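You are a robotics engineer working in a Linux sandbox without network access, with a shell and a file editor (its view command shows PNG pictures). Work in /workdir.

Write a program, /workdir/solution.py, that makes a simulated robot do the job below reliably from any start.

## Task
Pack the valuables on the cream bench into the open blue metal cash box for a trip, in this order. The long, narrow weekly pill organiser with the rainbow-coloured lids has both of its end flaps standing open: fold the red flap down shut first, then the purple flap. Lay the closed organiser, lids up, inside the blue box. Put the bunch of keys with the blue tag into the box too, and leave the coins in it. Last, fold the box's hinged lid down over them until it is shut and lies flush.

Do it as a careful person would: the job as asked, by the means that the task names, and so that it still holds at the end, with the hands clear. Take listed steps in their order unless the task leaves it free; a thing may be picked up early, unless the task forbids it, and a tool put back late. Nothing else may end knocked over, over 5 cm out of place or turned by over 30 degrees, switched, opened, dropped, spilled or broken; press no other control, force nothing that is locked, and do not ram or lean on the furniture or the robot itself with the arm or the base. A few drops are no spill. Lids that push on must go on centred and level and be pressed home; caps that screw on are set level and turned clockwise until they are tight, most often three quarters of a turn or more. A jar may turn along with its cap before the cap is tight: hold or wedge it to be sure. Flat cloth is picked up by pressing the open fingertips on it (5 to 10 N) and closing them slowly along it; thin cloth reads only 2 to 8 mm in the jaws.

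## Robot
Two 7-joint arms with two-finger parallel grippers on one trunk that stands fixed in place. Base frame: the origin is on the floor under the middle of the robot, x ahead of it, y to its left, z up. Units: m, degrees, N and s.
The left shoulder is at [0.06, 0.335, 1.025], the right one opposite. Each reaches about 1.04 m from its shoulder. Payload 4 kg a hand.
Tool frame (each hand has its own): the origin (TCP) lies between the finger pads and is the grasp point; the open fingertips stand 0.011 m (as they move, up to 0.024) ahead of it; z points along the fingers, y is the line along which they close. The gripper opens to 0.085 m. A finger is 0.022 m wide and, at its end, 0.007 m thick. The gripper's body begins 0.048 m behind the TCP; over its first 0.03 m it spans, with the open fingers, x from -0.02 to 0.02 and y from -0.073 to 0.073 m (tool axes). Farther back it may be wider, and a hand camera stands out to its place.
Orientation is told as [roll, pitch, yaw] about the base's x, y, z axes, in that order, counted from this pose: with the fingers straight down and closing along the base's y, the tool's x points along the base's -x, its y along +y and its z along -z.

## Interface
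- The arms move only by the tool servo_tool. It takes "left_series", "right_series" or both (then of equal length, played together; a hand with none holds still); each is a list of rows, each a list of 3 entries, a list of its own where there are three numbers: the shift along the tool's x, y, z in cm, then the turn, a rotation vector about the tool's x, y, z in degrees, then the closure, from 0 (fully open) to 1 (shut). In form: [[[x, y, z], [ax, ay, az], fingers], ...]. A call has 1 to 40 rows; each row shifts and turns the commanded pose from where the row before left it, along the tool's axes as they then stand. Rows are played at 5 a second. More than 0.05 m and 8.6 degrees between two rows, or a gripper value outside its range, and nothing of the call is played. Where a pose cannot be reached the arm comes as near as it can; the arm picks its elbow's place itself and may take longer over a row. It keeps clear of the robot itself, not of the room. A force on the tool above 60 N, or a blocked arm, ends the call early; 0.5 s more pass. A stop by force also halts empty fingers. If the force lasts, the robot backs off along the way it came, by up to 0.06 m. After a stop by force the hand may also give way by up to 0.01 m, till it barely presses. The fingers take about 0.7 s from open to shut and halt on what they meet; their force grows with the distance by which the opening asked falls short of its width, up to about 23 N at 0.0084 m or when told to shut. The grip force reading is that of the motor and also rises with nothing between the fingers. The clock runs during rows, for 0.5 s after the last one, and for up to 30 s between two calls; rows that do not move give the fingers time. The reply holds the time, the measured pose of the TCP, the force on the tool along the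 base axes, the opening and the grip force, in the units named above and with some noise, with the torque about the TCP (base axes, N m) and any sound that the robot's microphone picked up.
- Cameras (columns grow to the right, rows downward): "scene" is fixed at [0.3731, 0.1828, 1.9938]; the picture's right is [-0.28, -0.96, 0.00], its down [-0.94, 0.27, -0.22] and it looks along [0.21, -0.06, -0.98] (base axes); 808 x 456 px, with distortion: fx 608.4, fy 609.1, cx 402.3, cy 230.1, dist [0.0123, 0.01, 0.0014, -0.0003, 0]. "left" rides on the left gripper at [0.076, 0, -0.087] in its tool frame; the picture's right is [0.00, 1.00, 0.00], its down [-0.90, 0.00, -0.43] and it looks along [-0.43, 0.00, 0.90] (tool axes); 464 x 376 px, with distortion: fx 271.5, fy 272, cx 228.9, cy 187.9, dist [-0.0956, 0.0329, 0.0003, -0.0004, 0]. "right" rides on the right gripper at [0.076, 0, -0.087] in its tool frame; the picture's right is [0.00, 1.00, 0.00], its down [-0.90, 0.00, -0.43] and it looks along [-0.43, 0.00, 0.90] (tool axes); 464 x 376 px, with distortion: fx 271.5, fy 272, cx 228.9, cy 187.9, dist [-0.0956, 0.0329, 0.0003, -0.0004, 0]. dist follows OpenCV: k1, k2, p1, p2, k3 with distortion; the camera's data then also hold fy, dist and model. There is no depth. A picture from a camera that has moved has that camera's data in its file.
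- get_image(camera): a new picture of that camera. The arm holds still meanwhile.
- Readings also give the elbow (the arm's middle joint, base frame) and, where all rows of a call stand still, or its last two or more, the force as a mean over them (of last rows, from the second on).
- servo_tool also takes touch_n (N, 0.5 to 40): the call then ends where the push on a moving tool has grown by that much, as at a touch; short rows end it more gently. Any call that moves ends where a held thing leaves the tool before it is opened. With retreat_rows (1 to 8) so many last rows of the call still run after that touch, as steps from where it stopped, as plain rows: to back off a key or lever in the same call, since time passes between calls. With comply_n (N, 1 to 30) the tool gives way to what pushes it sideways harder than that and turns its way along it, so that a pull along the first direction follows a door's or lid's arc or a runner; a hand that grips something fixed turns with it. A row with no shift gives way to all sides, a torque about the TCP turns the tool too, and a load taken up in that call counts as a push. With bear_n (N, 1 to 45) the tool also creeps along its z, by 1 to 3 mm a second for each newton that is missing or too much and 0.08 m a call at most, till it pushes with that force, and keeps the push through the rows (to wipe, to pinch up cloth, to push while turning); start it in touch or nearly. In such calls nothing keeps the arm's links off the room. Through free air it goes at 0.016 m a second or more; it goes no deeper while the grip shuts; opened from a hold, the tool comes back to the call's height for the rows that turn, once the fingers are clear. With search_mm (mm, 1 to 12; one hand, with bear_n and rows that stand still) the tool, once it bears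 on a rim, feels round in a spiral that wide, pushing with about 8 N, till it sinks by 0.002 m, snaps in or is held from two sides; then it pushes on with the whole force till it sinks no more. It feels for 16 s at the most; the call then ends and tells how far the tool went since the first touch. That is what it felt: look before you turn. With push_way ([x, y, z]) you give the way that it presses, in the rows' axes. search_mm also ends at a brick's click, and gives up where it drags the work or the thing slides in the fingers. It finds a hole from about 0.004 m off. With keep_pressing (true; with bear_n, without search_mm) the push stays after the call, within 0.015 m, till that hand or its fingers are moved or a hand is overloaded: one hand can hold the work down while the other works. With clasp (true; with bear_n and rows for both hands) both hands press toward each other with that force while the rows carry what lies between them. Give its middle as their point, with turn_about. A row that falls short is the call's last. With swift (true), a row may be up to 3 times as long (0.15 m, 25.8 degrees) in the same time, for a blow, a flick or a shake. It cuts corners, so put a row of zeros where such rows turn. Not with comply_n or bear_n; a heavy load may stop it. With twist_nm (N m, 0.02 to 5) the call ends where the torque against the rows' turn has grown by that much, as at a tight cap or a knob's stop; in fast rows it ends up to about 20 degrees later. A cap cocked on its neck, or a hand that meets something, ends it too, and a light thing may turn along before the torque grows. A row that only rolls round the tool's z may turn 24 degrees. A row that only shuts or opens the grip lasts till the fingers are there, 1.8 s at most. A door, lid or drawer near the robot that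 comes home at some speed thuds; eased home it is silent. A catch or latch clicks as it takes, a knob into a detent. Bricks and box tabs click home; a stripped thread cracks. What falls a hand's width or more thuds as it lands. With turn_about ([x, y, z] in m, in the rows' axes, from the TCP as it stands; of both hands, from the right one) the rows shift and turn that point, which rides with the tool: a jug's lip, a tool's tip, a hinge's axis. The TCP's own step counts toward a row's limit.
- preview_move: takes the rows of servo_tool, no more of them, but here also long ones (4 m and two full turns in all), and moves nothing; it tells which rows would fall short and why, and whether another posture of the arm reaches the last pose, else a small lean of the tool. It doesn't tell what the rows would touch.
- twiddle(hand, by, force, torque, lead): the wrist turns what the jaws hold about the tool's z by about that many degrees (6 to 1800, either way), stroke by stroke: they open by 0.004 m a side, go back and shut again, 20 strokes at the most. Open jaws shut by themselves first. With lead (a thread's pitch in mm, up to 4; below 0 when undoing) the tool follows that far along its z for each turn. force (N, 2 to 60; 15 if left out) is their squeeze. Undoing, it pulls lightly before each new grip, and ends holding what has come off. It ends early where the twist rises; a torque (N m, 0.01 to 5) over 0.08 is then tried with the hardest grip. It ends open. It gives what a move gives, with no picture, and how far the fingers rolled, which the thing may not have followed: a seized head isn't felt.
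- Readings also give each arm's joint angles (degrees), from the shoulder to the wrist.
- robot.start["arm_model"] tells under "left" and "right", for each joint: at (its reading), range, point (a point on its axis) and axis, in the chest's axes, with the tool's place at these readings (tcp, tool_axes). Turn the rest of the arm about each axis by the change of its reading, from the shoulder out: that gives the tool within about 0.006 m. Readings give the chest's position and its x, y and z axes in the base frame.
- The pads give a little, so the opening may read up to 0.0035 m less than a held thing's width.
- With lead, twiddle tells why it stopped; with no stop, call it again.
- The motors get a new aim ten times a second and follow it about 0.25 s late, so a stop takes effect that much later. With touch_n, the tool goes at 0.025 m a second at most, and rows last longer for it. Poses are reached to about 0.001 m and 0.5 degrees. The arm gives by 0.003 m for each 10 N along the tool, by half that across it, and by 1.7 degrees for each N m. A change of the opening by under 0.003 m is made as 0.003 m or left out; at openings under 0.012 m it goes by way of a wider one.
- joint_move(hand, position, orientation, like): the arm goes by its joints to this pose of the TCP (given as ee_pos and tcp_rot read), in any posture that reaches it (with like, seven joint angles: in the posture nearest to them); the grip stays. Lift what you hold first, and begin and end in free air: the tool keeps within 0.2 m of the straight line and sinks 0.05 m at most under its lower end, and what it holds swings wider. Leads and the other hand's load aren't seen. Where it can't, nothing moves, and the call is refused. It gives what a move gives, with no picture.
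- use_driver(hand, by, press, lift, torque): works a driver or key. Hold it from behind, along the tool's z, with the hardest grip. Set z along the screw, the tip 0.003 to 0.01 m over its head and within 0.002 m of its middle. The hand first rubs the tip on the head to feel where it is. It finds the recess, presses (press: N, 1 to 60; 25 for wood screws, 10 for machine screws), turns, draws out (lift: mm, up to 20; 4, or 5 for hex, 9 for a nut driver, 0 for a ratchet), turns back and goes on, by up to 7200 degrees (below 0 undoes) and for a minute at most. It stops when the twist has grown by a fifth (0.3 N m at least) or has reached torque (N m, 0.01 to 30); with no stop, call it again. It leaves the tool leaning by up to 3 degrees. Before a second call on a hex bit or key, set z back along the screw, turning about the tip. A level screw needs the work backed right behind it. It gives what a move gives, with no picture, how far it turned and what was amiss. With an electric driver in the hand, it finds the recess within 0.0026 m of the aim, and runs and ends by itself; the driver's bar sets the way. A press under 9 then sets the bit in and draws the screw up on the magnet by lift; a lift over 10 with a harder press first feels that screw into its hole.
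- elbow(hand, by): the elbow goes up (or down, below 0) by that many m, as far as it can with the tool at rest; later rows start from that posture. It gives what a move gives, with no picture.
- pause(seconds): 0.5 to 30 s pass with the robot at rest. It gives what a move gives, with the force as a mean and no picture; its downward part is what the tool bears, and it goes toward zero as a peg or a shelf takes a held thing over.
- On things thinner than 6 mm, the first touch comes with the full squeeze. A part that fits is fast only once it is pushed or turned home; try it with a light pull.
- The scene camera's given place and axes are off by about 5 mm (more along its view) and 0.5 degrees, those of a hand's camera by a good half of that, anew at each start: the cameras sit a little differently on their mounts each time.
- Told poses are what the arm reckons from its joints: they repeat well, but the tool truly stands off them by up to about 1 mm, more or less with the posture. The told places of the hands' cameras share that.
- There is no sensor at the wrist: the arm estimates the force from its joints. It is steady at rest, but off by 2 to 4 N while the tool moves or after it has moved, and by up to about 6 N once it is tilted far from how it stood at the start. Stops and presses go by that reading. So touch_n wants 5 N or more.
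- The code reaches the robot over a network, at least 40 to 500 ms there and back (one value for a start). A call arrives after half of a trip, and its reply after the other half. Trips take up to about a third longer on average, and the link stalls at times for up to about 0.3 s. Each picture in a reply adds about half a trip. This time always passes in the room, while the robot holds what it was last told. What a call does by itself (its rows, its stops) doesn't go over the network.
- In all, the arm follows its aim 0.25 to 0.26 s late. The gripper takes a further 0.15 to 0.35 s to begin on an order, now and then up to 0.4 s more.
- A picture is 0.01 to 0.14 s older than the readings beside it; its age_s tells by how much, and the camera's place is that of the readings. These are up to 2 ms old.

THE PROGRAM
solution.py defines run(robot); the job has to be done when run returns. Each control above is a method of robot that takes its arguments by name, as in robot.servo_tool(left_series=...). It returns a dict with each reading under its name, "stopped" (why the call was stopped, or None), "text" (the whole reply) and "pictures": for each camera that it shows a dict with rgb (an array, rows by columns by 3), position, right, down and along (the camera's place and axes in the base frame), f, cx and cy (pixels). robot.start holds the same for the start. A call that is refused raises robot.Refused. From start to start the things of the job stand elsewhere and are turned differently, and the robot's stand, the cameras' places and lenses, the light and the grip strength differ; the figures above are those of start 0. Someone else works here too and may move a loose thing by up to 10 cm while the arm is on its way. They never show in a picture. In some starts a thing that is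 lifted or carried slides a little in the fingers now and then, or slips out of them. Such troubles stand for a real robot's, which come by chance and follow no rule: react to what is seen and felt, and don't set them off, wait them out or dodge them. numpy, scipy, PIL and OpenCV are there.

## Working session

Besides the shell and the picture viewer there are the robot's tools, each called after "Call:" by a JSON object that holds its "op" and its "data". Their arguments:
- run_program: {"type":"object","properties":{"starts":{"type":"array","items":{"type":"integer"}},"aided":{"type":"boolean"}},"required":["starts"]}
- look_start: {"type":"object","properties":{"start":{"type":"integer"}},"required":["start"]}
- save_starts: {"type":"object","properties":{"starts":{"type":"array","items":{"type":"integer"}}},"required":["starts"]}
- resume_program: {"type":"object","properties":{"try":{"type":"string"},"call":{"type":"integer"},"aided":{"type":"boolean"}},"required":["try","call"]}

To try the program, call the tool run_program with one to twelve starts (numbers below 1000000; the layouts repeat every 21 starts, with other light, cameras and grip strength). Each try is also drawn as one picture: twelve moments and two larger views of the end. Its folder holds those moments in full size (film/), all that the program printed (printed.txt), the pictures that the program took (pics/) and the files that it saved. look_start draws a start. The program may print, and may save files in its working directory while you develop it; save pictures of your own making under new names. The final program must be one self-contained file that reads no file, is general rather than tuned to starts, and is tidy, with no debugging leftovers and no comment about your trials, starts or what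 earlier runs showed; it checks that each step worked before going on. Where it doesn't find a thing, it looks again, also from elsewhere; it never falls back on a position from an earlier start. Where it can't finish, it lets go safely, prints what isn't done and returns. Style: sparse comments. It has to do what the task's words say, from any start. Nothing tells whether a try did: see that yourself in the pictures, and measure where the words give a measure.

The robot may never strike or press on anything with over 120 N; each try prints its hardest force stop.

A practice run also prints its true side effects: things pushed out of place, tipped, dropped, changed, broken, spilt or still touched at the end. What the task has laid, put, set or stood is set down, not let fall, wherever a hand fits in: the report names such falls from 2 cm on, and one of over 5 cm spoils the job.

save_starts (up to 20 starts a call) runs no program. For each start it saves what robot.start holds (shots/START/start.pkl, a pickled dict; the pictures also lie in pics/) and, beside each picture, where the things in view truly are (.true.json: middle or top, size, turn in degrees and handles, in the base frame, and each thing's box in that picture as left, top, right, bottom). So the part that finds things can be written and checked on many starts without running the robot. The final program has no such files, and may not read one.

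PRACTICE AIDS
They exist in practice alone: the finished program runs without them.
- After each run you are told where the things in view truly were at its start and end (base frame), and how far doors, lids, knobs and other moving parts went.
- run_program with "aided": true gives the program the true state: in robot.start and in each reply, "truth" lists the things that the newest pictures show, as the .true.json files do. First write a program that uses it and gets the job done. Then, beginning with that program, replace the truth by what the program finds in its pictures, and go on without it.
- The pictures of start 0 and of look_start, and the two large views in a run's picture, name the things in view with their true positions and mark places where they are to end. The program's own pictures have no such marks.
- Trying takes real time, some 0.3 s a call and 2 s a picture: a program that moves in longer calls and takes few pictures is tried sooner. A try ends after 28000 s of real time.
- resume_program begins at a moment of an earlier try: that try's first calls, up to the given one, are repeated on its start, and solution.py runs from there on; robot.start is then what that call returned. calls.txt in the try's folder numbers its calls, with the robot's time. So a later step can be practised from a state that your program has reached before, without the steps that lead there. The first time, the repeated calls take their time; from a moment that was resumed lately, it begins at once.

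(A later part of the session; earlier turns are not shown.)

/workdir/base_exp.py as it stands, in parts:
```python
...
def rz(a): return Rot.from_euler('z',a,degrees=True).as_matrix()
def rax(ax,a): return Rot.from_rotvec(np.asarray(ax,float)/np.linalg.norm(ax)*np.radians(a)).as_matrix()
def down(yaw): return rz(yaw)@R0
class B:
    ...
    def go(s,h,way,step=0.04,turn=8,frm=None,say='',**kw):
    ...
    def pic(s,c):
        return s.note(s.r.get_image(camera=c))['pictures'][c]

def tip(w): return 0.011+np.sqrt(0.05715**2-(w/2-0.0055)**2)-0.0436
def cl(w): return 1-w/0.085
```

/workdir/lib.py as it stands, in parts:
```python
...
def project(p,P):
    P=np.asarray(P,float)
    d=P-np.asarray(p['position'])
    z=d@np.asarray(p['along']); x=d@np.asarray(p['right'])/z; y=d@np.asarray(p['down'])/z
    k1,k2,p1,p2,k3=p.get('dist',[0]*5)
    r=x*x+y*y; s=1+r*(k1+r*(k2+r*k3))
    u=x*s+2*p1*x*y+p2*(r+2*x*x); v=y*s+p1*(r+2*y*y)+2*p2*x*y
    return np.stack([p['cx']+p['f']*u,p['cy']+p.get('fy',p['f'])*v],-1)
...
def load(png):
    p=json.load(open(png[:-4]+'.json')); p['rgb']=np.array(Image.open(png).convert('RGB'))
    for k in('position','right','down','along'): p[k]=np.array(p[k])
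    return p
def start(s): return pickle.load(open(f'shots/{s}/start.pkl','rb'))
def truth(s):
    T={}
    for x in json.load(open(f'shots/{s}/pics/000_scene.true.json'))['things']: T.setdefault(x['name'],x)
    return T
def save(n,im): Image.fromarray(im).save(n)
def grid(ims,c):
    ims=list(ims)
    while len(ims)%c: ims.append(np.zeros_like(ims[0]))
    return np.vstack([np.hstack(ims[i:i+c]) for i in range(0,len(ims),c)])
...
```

View /workdir/v/a.png

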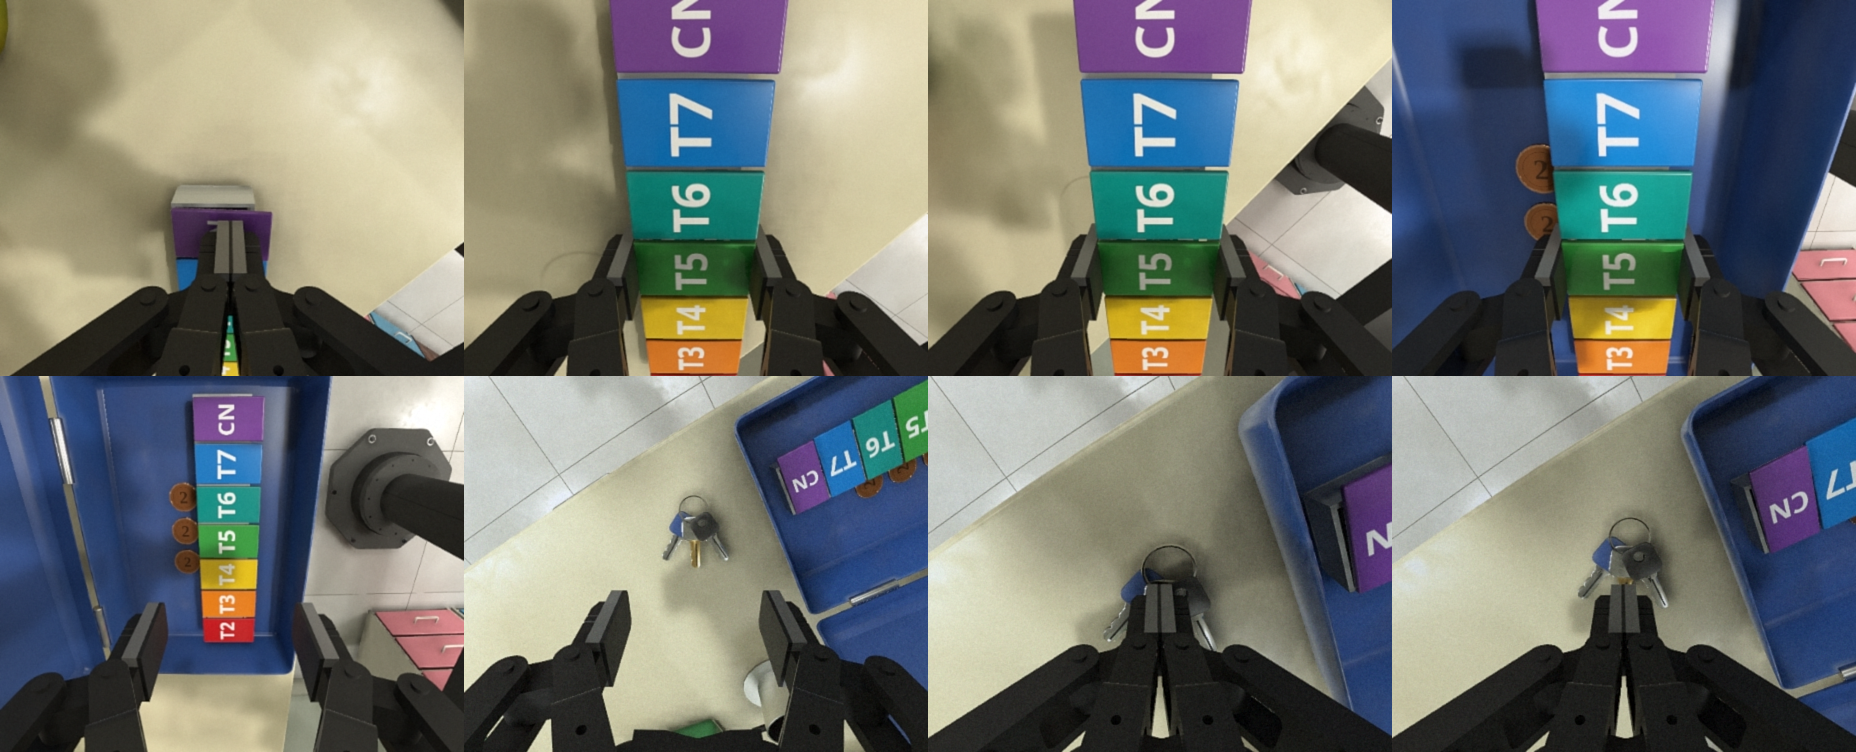

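```bash
cd /workdir; cat base_exp.py > solution.py; cat >> solution.py <<'E'
def run(robot):
    b=B(robot)
    T=b.truth
    def st(cam='right'):
        b.pic(cam)
        k=T['bunch of keys']
        print('    keys',k['centre'],k['yaw'],k['tilt'],k['size'])
    # side views of the right gripper
    b.go('right',[([0.5,-0.1,1.15],down(-90))])
    RL=rax([1,0,0],-65)@down(90)
    b.go('left',[([0.5,0.3,1.2],down(90)),([0.5,0.13,1.13],RL)],say='view')
    for w in (0.085,0.06,0.0):
        b.go('right',[([0.5,-0.1,1.15],down(-90),cl(w))]); b.pic('left')
    b.go('right',[([0.5,-0.1,1.15],down(-180),0)]); b.pic('left')
    b.go('right',[([0.5,-0.1,1.05],down(-180),0)]); b.pic('left')
    b.go('right',[([0.5,-0.1,1.05],down(-270),0)]); b.pic('left')
    b.go('right',[([0.5,-0.2,1.15],down(-170),0)])
    b.go('left',[([0.5,0.3,1.2],down(90))])
    for da,dx,w0 in ((0,-0.008,0.085),(0,-0.008,0.06),(0,-0.012,0.06),(90,0,0.085),(45,0,0.085)):
        k=np.array(T['bunch of keys']['centre']); ky=T['bunch of keys']['yaw']; k[2]=0.81; R=down(ky+da)
        g=k+rz(ky)@[dx,0,0]
        b.go('right',[(g+[0,0,0.1],R,cl(w0))])
        b.go('right',[(g+[0,0,0.033],R)],step=0.02)
        b.go('right',[(g+[0,0,0.005],R)],step=0.002,touch_n=5); print('##',da,dx,w0,round(b.cmd['right'][0][2]-0.81,4),round(tip(w0),4))
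        g=g+[0,0,tip(0.042 if da==0 else 0.068)+0.001]
        b.go('right',[(g,R)]);b.go('right',[(g,R,1.0)],say='shut');st('right')
        b.go('right',[(g+[0,0,0.05],R)],step=0.02,say='lift');st('right')
        b.go('right',[(g,R)],step=0.02);b.go('right',[(g,R,0)]);b.go('right',[(g+[0,0,0.1],R)]);st()
E
```

```text
(no output)
```

Call:
{"op": "run_program", "data": {"starts": [12], "aided": true}}

```text
start 12: the program ran to its end; ended at 126 s after 76 calls; force stops 0; side effects: none; picture: runs/007_start12/film.png
truly, at the start (base frame, m): monday lid of the pill box middle [0.614, 0.229, 0.858], turned to 110.0 degrees (shut 0.0, open 110.0); sunday lid of the pill box middle [0.765, 0.134, 0.858], turned to 110.0 degrees (shut 0.0, open 110.0); weekly pill box middle [0.675, 0.159, 0.821], turned -32.0 degrees; cash box top [0.654, -0.113, 0.814], turned -95.0 degrees; bunch of keys middle [0.656, -0.427, 0.813], turned -152.0 degrees; cash box lid middle [0.784, -0.124, 0.944], turned to 105.0 degrees (shut 0.0, open 105.0); tuesday lid of the pill box middle [0.623, 0.187, 0.834], turned to -0.0 degrees (shut 0.0, open 110.0); wednesday lid of the pill box middle [0.648, 0.171, 0.834], turned to -0.0 degrees (shut 0.0, open 110.0)
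truly, at the end (base frame, m): monday lid of the pill box middle [0.614, 0.229, 0.858], turned to 110.0 degrees (shut 0.0, open 110.0); sunday lid of the pill box middle [0.765, 0.134, 0.858], turned to 110.0 degrees (shut 0.0, open 110.0); weekly pill box middle [0.675, 0.159, 0.821], turned -32.0 degrees; cash box top [0.654, -0.113, 0.814], turned -95.0 degrees; bunch of keys middle [0.64, -0.395, 0.813], turned -155.0 degrees; cash box lid middle [0.784, -0.124, 0.944], turned to 105.0 degrees (shut 0.0, open 105.0); scale needle middle [0.837, -0.42, 0.908], turned to 0.0 degrees (shut 0.0, open 360.0); lime middle [0.82, -0.56, 0.829], turned -90.0 degrees; dial scale pan middle [0.895, -0.42, 0.989], slid to 0.0 (shut 0.0, open 0.013); dial scale middle [0.9, -0.42, 0.885], turned -90.0 degrees; coffee drip filter middle [0.83, -0.25, 0.841], turned -90.0 degrees; coin middle [0.666, -0.144, 0.815], turned 175.0 degrees; top tea drawer middle [0.712, -0.374, 0.652], slid to 0.0 (shut 0.0, open 0.319); coin middle [0.636, -0.142, 0.815], turned 175.0 degrees; cash box middle [0.654, -0.113, 0.836], turned -95.0 degrees; coin middle [0.669, -0.114, 0.815], turned 175.0 degrees
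truly, parts that move: monday lid of the pill box turns from 0 (shut) to 110 (open) degrees: 110 at the start, 110 to 110 on the way, 110 at the end; sunday lid of the pill box turns from 0 (shut) to 110 (open) degrees: 110 at the start, 110 to 110 on the way, 110 at the end; cash box lid turns from 0 (shut) to 105 (open) degrees: 105 at the start, 105 to 105 on the way, 105 at the end; tuesday lid of the pill box turns from 0 (shut) to 110 (open) degrees: -0 at the start, -0 to -0 on the way, -0 at the end; wednesday lid of the pill box turns from 0 (shut) to 110 (open) degrees: -0 at the start, -0 to -0 on the way, -0 at the end; thursday lid of the pill box turns from 0 (shut) to 110 (open) degrees: -0 at the start, -0 to -0 on the way, -0 at the end; friday lid of the pill box turns from 0 (shut) to 110 (open) degrees: -0 at the start, -0 to -0 on the way, -0 at the end; saturday lid of the pill box turns from 0 (shut) to 110 (open) degrees: -0 at the start, -0 to -0 on the way, -0 at the end
 
 r e [0.3 0.7 5.8] F [-0.1, -0.5, 0.9] w 0.0853 0.3 stopped in row 15 (right hand): the force on the tool changed by as much as was asked; the 
## 0 -0.008 0.085 0.0108 0.011
shut r e [ 0.2 -0.8  1.8] F [-1.9, 0.3, 2.9] w 0.0367 33.5  
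    keys [0.654, -0.421, 0.813] -155.0 0 [0.07, 0.064, 0.007]
lift r e [-0.5 -0.5 -0.2] F [-0.8, -1.1, 0.2] w 0.0367 33.5  
    keys [0.654, -0.421, 0.862] -156.0 0 [0.07, 0.064, 0.007]
    keys [0.652, -0.418, 0.813] -155.0 0 [0.07, 0.064, 0.007]
 r e [ 0.2 -0.1 13.8] F [-1.0, -0.3, 1.9] w 0.0605 0.1 stopped in row 10 (right hand): the force on the tool changed by as much as was asked; the 
## 0 -0.008 0.06 0.0188 0.019
shut r e [-0.1 -0.6  1.9] F [-2.0, -0.4, 1.9] w 0.0367 33.7  
    keys [0.651, -0.411, 0.813] -158.0 0 [0.07, 0.064, 0.007]
lift r e [-0.4  0.2 -0. ] F [0.0, -0.2, -1.4] w 0.0367 33.3  
    keys [0.651, -0.411, 0.862] -158.0 0 [0.07, 0.064, 0.007]
    keys [0.651, -0.411, 0.813] -158.0 0 [0.07, 0.064, 0.007]
 r e [-0.6 -0.6 14.1] F [-0.5, -1.2, 0.9] w 0.06 0.2 stopped in row 10 (right hand): the force on the tool changed by as much as was asked; the 
## 0 -0.012 0.06 0.0191 0.019
shut r e [0.5 0.8 2.1] F [-0.5, -0.9, 2.0] w 0.0355 32.5  
    keys [0.65, -0.404, 0.814] -168.0 1 [0.07, 0.064, 0.007]
lift r e [-0.2 -0.3 -0.3] F [0.3, -0.1, -2.1] w 0.0355 32.2  
    keys [0.649, -0.405, 0.862] -168.0 1 [0.07, 0.064, 0.007]
    keys [0.649, -0.405, 0.813] -168.0 0 [0.07, 0.064, 0.007]
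 r e [0.8 0.6 5.8] F [-0.3, -1.1, 2.5] w 0.0853 0.3 stopped in row 14 (right hand): the force on the tool changed by as much as was asked; the 
## 90 0 0.085 0.0108 0.011
shut r e [-0.4 -0.4  0.1] F [-0.7, -1.5, -1.0] w 0.07 33.9  
    keys [0.649, -0.405, 0.814] -168.0 1 [0.07, 0.064, 0.007]
lift r e [ 0.2 -0.1  1.2] F [-1.5, -1.3, -2.1] w 0.07 33.2  
    keys [0.648, -0.405, 0.864] -168.0 1 [0.07, 0.064, 0.007]
    keys [0.649, -0.404, 0.813] -168.0 0 [0.07, 0.064, 0.007]
 r e [-0.7 -0.2  6.1] F [-1.0, -1.2, 0.8] w 0.0848 0.5 stopped in row 15 (right hand): the force on the tool changed by as much as was asked; the 
## 45 0 0.085 0.0111 0.011
shut r e [ 3.6 -0.1 12.2] F [-2.4, -0.5, 15.3] w 0.0 23.9  
    keys [0.651, -0.401, 0.813] -156.0 1 [0.07, 0.064, 0.007]
lift r e [-0.3  0.6 -0.7] F [-0.1, -0.8, -1.7] w 0.0 26.2 stopped in row 3 (right hand): the held thing left the tool; the commanded pose is now the 
    keys [0.647, -0.4, 0.813] -156.0 0 [0.07, 0.064, 0.007]
    keys [0.64, -0.395, 0.813] -155.0 0 [0.07, 0.064, 0.007]
```

```bash
cd /workdir; cat > g.py <<'E'
from lib import *
fs=sorted(glob.glob('runs/007_start12/pics/*left.png'))[1:]
def plane(p,c,res=0.0006):
    xs=np.arange(-0.13,0.13,res); zs=np.arange(0.3,-0.04,-res)
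    X,Z=np.meshgrid(xs,zs)
    uv=project(p,np.stack([c[0]+X,np.full_like(X,c[1]),c[2]+Z],-1)).astype(np.float32)
    im=cv2.remap(p['rgb'],uv[...,0],uv[...,1],cv2.INTER_CUBIC)
    im=(255*(im/255.)**0.6).astype(np.uint8)
    for i in range(-6,7):
        for j in range(-2,15):
            cv2.circle(im,(int((i*0.02+0.13)/res),int((0.3-j*0.02)/res)),3 if (i%5==0 and j%5==0) else 1,(255,0,0),-1)
    return im
save('v/a.png',grid([plane(load(f),[0.5,-0.1,z]) for f,z in zip(fs,[1.15]*4+[1.05]*2)],3))
E
python3 g.py
```

```text
(no output)
```

View /workdir/v/a.png

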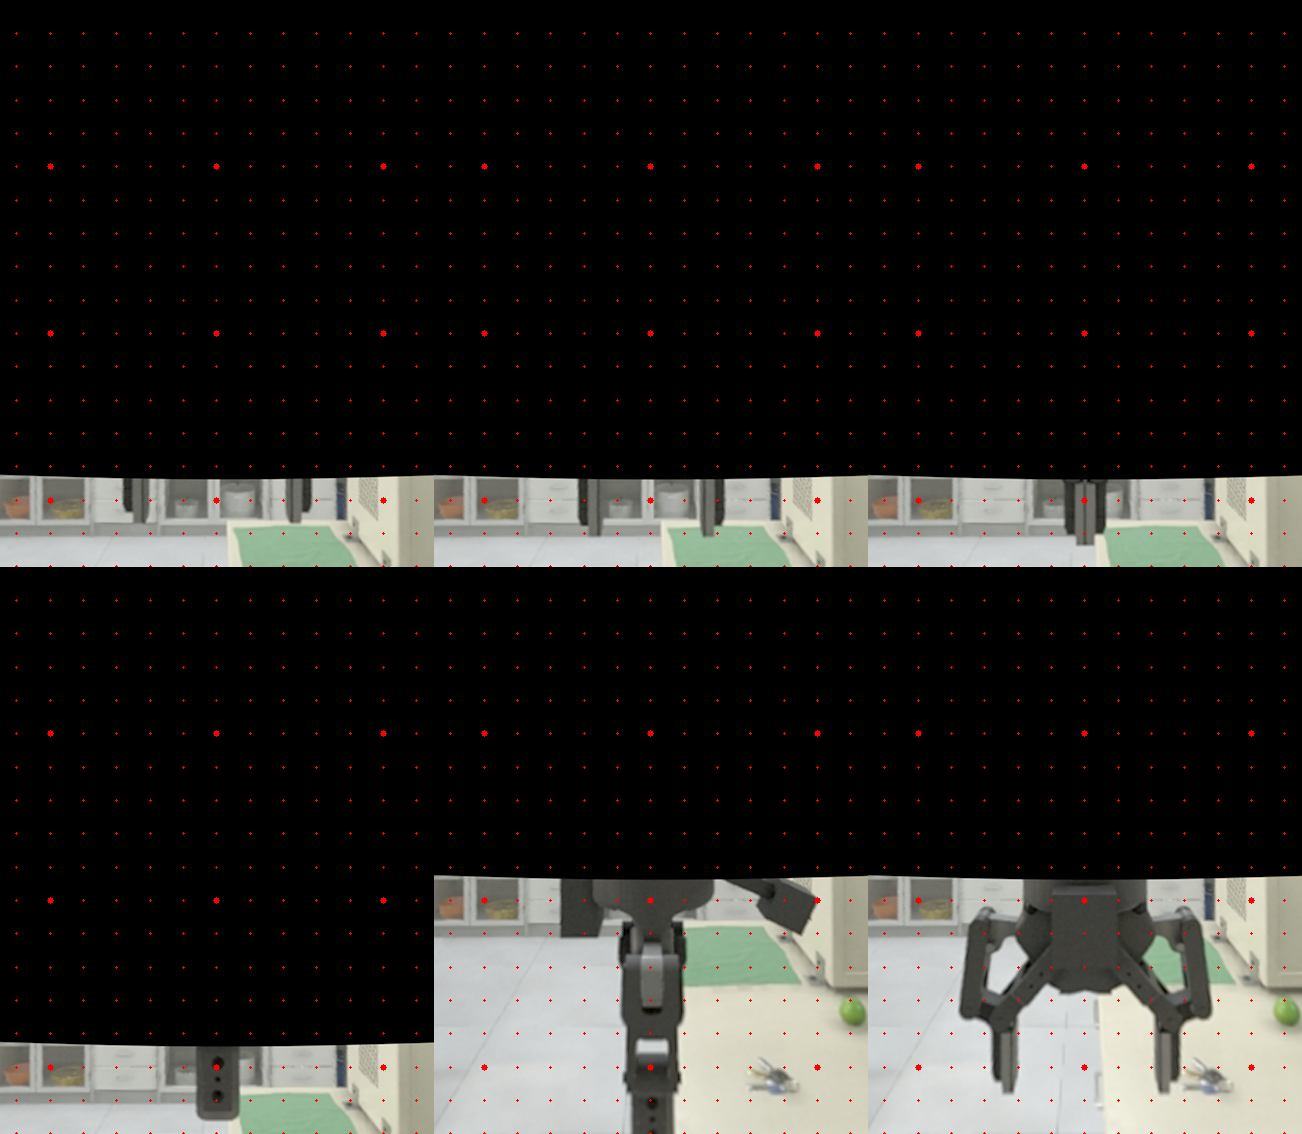

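```bash
cd /workdir; cat base_exp.py > solution.py; cat >> solution.py <<'E'
def run(robot):
    b=B(robot)
    T=b.truth
    def st(cam='left'):
        b.pic(cam); x=T['cash box']
        print('    lid',T['cash box lid']['now'],T['cash box lid']['centre'],x['top'],x['yaw'])
    b.go('right',[([0.42,-0.2,1.15],down(-90)),([0.42,-0.2,0.96],down(-90))])
    RL=rax([1,0,0],-90)@down(90)
    b.go('left',[([0.42,0.3,1.2],down(90)),([0.42,0.12,1.15],RL)],say='view')
    for w in (0.06,0.0):
        b.go('right',[([0.42,-0.2,0.96],down(-90),cl(w))]); b.pic('left')
    b.go('right',[([0.42,-0.2,0.96],down(-180),0)]); b.pic('left')
    b.go('right',[([0.42,-0.2,1.15],down(-180),0),([0.5,-0.2,1.15],down(-30),1.0)])
    b.go('left',[([0.45,0.3,1.2],down(90)),([0.72,0.18,0.98],rax([1,0,0],-80)@down(90))],say='view'); st()
    bc=np.array(T['cash box']['top']); by=T['cash box']['yaw']; G=rz(by); bc[2]=0.81
    def L(a,u,n,x=0.03):
        a=np.radians(a); return bc+G@[x,0.086-u*np.cos(a)+n*np.sin(a),0.054+u*np.sin(a)+n*np.cos(a)]
    def pose(a,t,u=0.15,n=0.04):
        R=rax(G[:,0],t)@down(by+90)
        return (L(a,u,n)-0.024*R[:,2],R)
    b.go('right',[pose(105,30,0.23,0.06)],say='above')
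    b.go('right',[pose(105,30,0.155,0.06)],say='behind',step=0.02);st()
    for a,t,n in ((100,30,0.04),(90,28,0.04),(80,25,0.035),(70,20,0.035),(60,15,0.03),(45,10,0.03),(30,5,0.03),(15,0,0.03)):
        b.go('right',[pose(a,t,0.155,n)],say=str(a),step=0.008);st()
    b.go('right',[pose(0,0,0.155,0.01)],say='press',step=0.003,touch_n=12);st()
    print(b.cmd['right'][0][2]-0.024-0.81)
    b.go('right',[pose(0,0,0.155,0.12)]);st();b.pic('right');b.pic('scene')
E
```

```text
(no output)
```

Call:
{"op": "run_program", "data": {"starts": [12], "aided": true}}

```text
start 12: the program ran to its end; ended at 63 s after 36 calls; force stops 0; side effects: none; picture: runs/008_start12/film.png
truly, at the start (base frame, m): monday lid of the pill box middle [0.614, 0.229, 0.858], turned to 110.0 degrees (shut 0.0, open 110.0); sunday lid of the pill box middle [0.765, 0.134, 0.858], turned to 110.0 degrees (shut 0.0, open 110.0); weekly pill box middle [0.675, 0.159, 0.821], turned -32.0 degrees; cash box top [0.654, -0.113, 0.814], turned -95.0 degrees; bunch of keys middle [0.656, -0.427, 0.813], turned -152.0 degrees; cash box lid middle [0.784, -0.124, 0.944], turned to 105.0 degrees (shut 0.0, open 105.0); tuesday lid of the pill box middle [0.623, 0.187, 0.834], turned to -0.0 degrees (shut 0.0, open 110.0); wednesday lid of the pill box middle [0.648, 0.171, 0.834], turned to -0.0 degrees (shut 0.0, open 110.0)
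truly, at the end (base frame, m): monday lid of the pill box middle [0.614, 0.229, 0.858], turned to 110.0 degrees (shut 0.0, open 110.0); sunday lid of the pill box middle [0.765, 0.134, 0.858], turned to 110.0 degrees (shut 0.0, open 110.0); weekly pill box middle [0.675, 0.159, 0.821], turned -32.0 degrees; bunch of keys middle [0.656, -0.427, 0.813], turned -152.0 degrees; cash box lid middle [0.652, -0.113, 0.886], turned to -0.0 degrees (shut 0.0, open 105.0); friday lid of the pill box middle [0.698, 0.14, 0.834], turned to -0.0 degrees (shut 0.0, open 110.0); thursday lid of the pill box middle [0.673, 0.155, 0.834], turned to -0.0 degrees (shut 0.0, open 110.0); saturday lid of the pill box middle [0.723, 0.124, 0.834], turned to -0.0 degrees (shut 0.0, open 110.0); wednesday lid of the pill box middle [0.648, 0.171, 0.834], turned to -0.0 degrees (shut 0.0, open 110.0); tuesday lid of the pill box middle [0.623, 0.187, 0.834], turned to -0.0 degrees (shut 0.0, open 110.0); orange half middle [0.83, 0.205, 0.827], turned -90.0 degrees; orange half middle [0.825, 0.125, 0.827], turned -90.0 degrees; cash box middle [0.654, -0.113, 0.836], turned -95.0 degrees; glass middle [0.825, 0.035, 0.863], turned -90.0 degrees; guava middle [0.825, 0.33, 0.845], turned -90.0 degrees; pestle middle [0.82, -0.04, 0.89], turned -90.0 degrees
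truly, parts that move: monday lid of the pill box turns from 0 (shut) to 110 (open) degrees: 110 at the start, 110 to 110 on the way, 110 at the end; sunday lid of the pill box turns from 0 (shut) to 110 (open) degrees: 110 at the start, 110 to 110 on the way, 110 at the end; cash box lid turns from 0 (shut) to 105 (open) degrees: 105 at the start, -0 to 105 on the way, -0 at the end; tuesday lid of the pill box turns from 0 (shut) to 110 (open) degrees: -0 at the start, -0 to -0 on the way, -0 at the end; wednesday lid of the pill box turns from 0 (shut) to 110 (open) degrees: -0 at the start, -0 to -0 on the way, -0 at the end; thursday lid of the pill box turns from 0 (shut) to 110 (open) degrees: -0 at the start, -0 to -0 on the way, -0 at the end; friday lid of the pill box turns from 0 (shut) to 110 (open) degrees: -0 at the start, -0 to -0 on the way, -0 at the end; saturday lid of the pill box turns from 0 (shut) to 110 (open) degrees: -0 at the start, -0 to -0 on the way, -0 at the end
view l e [0.2 0.  0.3] F [1.0, 0.9, -1.4] w 0.0853 0.0  
view l e [-0.4 -1.   1.2] F [0.8, 1.5, -0.4] w 0.0853 0.0  
    lid 105.0 [0.784, -0.124, 0.944] [0.654, -0.113, 0.814] -95.0
above r e [0.3 0.2 0.2] F [-2.1, -0.5, -0.3] w 0.0 24.8  
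behind r e [0.3 0.7 0.1] F [-1.1, -0.6, -0.1] w 0.0 24.8  
    lid 105.0 [0.784, -0.124, 0.944] [0.654, -0.113, 0.814] -95.0
100 r e [ 0.2 -0.1  0.5] F [0.1, -0.8, -0.3] w 0.0 23.5  
    lid 96.3 [0.771, -0.123, 0.95] [0.654, -0.113, 0.814] -95.0
90 r e [-0.2  0.6  0.5] F [0.4, 1.0, 1.0] w 0.0 24.1  
    lid 88.0 [0.758, -0.122, 0.953] [0.654, -0.113, 0.814] -95.0
80 r e [ 1.2  0.6 -1.2] F [-1.2, -0.6, -0.1] w 0.0 24.8  
    lid 77.2 [0.742, -0.121, 0.955] [0.654, -0.113, 0.814] -95.0
70 r e [-0.3  0.7  0.6] F [-1.2, 0.5, -0.5] w 0.0 24.5  click
    lid -0.0 [0.652, -0.113, 0.886] [0.654, -0.113, 0.814] -95.0
60 r e [-0.8  1.4  0.5] F [0.2, -1.3, -0.2] w 0.0 24.1  
    lid -0.0 [0.652, -0.113, 0.886] [0.654, -0.113, 0.814] -95.0
45 r e [-0.8  0.2 -0.2] F [0.4, -0.1, 0.3] w 0.0 24.0  
    lid -0.0 [0.652, -0.113, 0.886] [0.654, -0.113, 0.814] -95.0
30 r e [ 0.2  0.1 -0.3] F [0.3, -0.1, 0.3] w 0.0 24.1  
    lid -0.0 [0.652, -0.113, 0.886] [0.654, -0.113, 0.814] -95.0
15 r e [0.2 0.9 0.4] F [-0.4, -0.7, -0.1] w 0.0 24.1  
    lid -0.0 [0.652, -0.113, 0.886] [0.654, -0.113, 0.814] -95.0
press r e [ 3.6  0.9 18.4] F [-1.7, -1.6, 1.8] w 0.0 23.7 stopped in row 19 (right hand): the force on the tool changed by as much as was asked; the 
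    lid -0.0 [0.652, -0.113, 0.886] [0.654, -0.113, 0.814] -95.0
0.08239999999999992
    lid -0.0 [0.652, -0.113, 0.886] [0.654, -0.113, 0.814] -95.0
```

```bash
cd /workdir; cat > g.py <<'E'
from lib import *
fs=sorted(glob.glob('runs/008_start12/pics/*left.png'))[1:]
def plane(p,c,res=0.001):
    xs=np.arange(-0.155,0.154,res); zs=np.arange(0.336,-0.04,-res)[:376]
    X,Z=np.meshgrid(xs,zs)
    uv=project(p,np.stack([c[0]+X,np.full_like(X,c[1]),c[2]+Z],-1)).astype(np.float32)
    im=cv2.remap(p['rgb'],uv[...,0],uv[...,1],cv2.INTER_CUBIC)
    for i in range(-6,7):
        for j in range(-2,17):
            cv2.circle(im,(int((i*0.02+0.155)/res),int((0.336-j*0.02)/res)),2 if (i%5==0 and j%5==0) else 0,(255,0,0),-1)
    return im
a=np.hstack([plane(load(f),[0.42,-0.2,0.96]) for f in fs[:3]])
a=cv2.resize(a,(1392,564),interpolation=cv2.INTER_CUBIC)
b=np.hstack([load(fs[i])['rgb'] for i in (4,7,-2)])
save('v/a.png',np.vstack([a,b]))
E
python3 g.py
```

```text
(no output)
```

View /workdir/v/a.png

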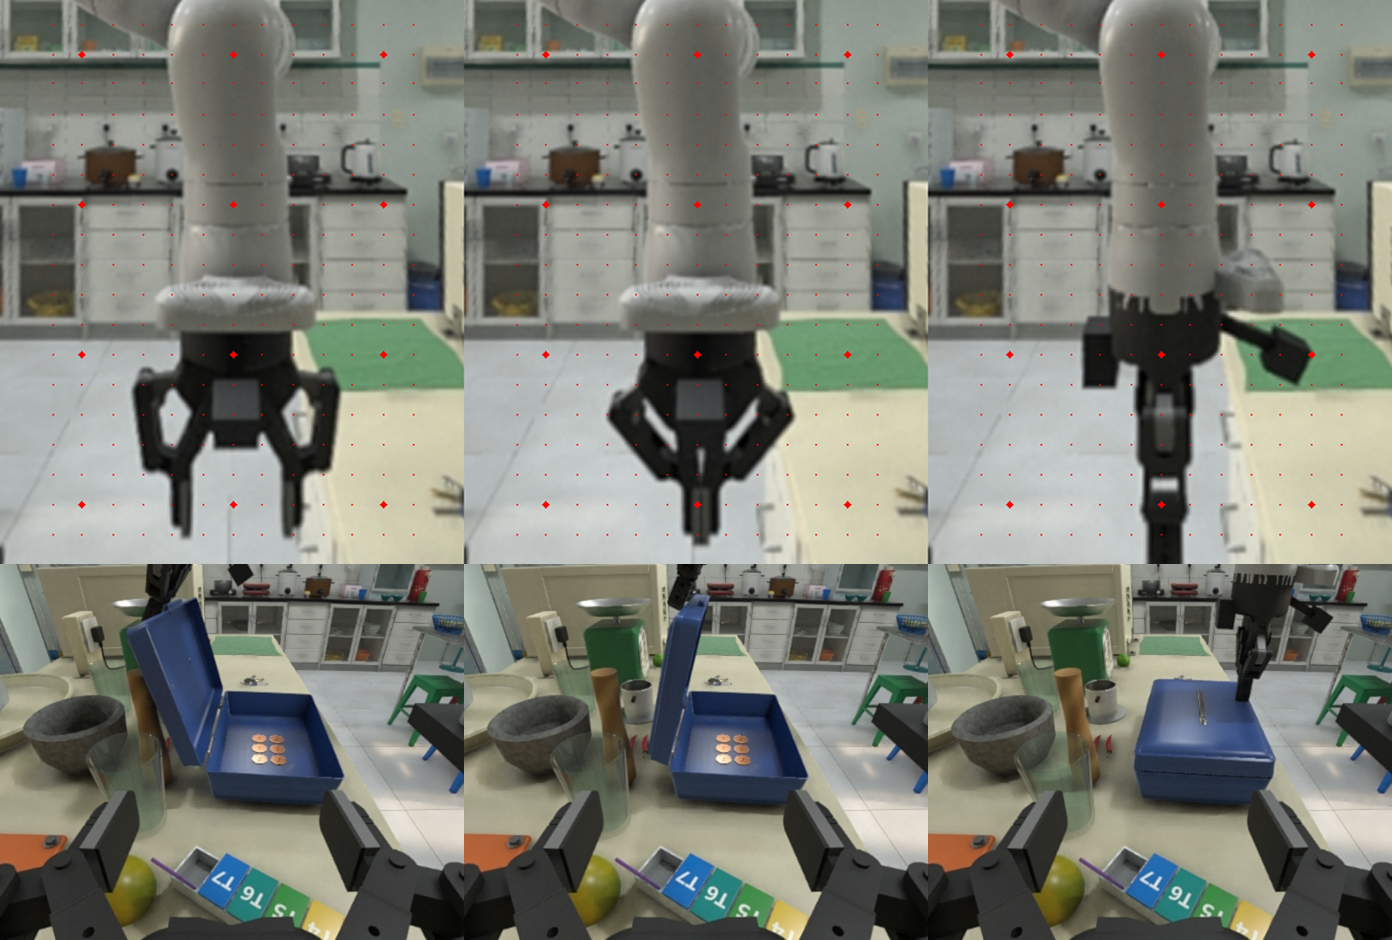

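Call:
{"op": "save_starts", "data": {"starts": [21,22,23,24,25,26,27,28,29,30,31,32,33,34,35,36,37,38,39,40]}}

```text
shots/21: start.pkl, pics/000_scene.true.json, pics/000_right.true.json, pics/000_left.true.json
shots/22: start.pkl, pics/000_scene.true.json, pics/000_right.true.json, pics/000_left.true.json
shots/23: start.pkl, pics/000_scene.true.json, pics/000_right.true.json, pics/000_left.true.json
shots/24: start.pkl, pics/000_scene.true.json, pics/000_right.true.json, pics/000_left.true.json
shots/25: start.pkl, pics/000_scene.true.json, pics/000_right.true.json, pics/000_left.true.json
shots/26: start.pkl, pics/000_scene.true.json, pics/000_right.true.json, pics/000_left.true.json
shots/27: start.pkl, pics/000_scene.true.json, pics/000_right.true.json, pics/000_left.true.json
shots/28: start.pkl, pics/000_scene.true.json, pics/000_right.true.json, pics/000_left.true.json
shots/29: start.pkl, pics/000_scene.true.json, pics/000_right.true.json, pics/000_left.true.json
shots/30: start.pkl, pics/000_scene.true.json, pics/000_right.true.json, pics/000_left.true.json
shots/31: start.pkl, pics/000_scene.true.json, pics/000_right.true.json, pics/000_left.true.json
shots/32: start.pkl, pics/000_scene.true.json, pics/000_right.true.json, pics/000_left.true.json
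shots/33: start.pkl, pics/000_scene.true.json, pics/000_right.true.json, pics/000_left.true.json
shots/34: start.pkl, pics/000_scene.true.json, pics/000_right.true.json, pics/000_left.true.json
shots/35: start.pkl, pics/000_scene.true.json, pics/000_right.true.json, pics/000_left.true.json
shots/36: start.pkl, pics/000_scene.true.json, pics/000_right.true.json, pics/000_left.true.json
shots/37: start.pkl, pics/000_scene.true.json, pics/000_right.true.json, pics/000_left.true.json
shots/38: start.pkl, pics/000_scene.true.json, pics/000_right.true.json, pics/000_left.true.json
shots/39: start.pkl, pics/000_scene.true.json, pics/000_right.true.json, pics/000_left.true.json
shots/40: start.pkl, pics/000_scene.true.json, pics/000_right.true.json, pics/000_left.true.json
```

```bash
cd /workdir
sleep 5; cat > st.py <<'E'
from lib import *
import collections
D=collections.defaultdict(list)
for s in range(41):
    if not os.path.exists(f'shots/{s}/start.pkl'): continue
    p=start(s)['pictures']['scene'];T=truth(s)
    o=T['weekly pill box'];a=np.radians(o['yaw']);R=np.array([[np.cos(a),-np.sin(a),0],[np.sin(a),np.cos(a),0],[0,0,1]])
    def col(P):
        uv=np.round(project(p,P)).astype(int); return np.median(p['rgb'][uv[:,1].clip(0,455),uv[:,0].clip(0,807)],0)
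    for i,n in enumerate('orange yellow green teal blue'.split()):
        P=np.array([[ (i-2)*0.0297+dx,y,0.026] for dx in(-.005,0,.005) for y in(-.019,-.016,.012)])@R.T+[*o['centre'][:2],.81]
        D[n].append(col(P))
    for n,k in(('red','monday lid of the pill box'),('purple','sunday lid of the pill box')): D[n].append(col(np.array([T[k]['centre']])))
    b=T['cash box'];D['box'].append(col(np.array([[*(np.array(b['top'][:2])+0.07*np.array([np.cos(np.radians(b['yaw'])),np.sin(np.radians(b['yaw']))])),.814]])))
    D['lid'].append(col(np.array([T['cash box lid']['centre']])))
    k=T['bunch of keys']['centre']; D['bench'].append(col(np.array([[k[0]+dx,k[1]-0.06,.81] for dx in(-.02,0,.02)])))
for n,v in D.items():
    v=np.array(v,np.float32)[None]/255; h=cv2.cvtColor(v,cv2.COLOR_RGB2HSV)[0]
    if n=='red': h[:,0]=(h[:,0]+180)%360-180
    print(n,*[np.round(np.percentile(h[:,i],[0,8,50,92,100]),2) for i in range(3)])
E
python3 st.py
```

```text
orange [22.   25.43 27.9  39.83 49.09] [0.2  0.48 0.68 0.83 0.85] [0.47 0.6  0.75 0.88 0.93]
yellow [36.99 43.29 49.36 54.2  58.24] [0.21 0.46 0.67 0.82 0.85] [0.56 0.67 0.79 0.89 0.9 ]
green [ 68.    83.47 124.29 141.95 157.14] [0.17 0.25 0.48 0.6  0.64] [0.38 0.46 0.56 0.64 0.75]
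teal [ 81.6  142.41 175.24 183.73 195.41] [0.16 0.19 0.6  0.76 0.79] [0.35 0.44 0.53 0.63 0.75]
blue [136.36 188.82 208.64 214.25 231.16] [0.08 0.24 0.64 0.82 0.87] [0.47 0.5  0.64 0.77 0.82]
red [-105.41   -1.03    4.38   45.07  165.  ] [0.07 0.2  0.6  0.75 0.79] [0.35 0.46 0.64 0.73 0.93]
purple [ 38.    60.   272.83 312.   350.  ] [0.02 0.05 0.22 0.45 0.53] [0.19 0.33 0.52 0.71 0.8 ]
box [215.09 220.81 222.35 224.58 227.44] [0.38 0.46 0.52 0.58 0.6 ] [0.29 0.35 0.51 0.62 0.66]
lid [216.   219.54 221.1  222.49 222.86] [0.52 0.58 0.62 0.68 0.7 ] [0.25 0.3  0.48 0.6  0.67]
bench [ 38.57  43.96  53.33  74.14 107.14] [0.07 0.1  0.15 0.21 0.22] [0.62 0.76 0.87 0.96 1.  ]
```

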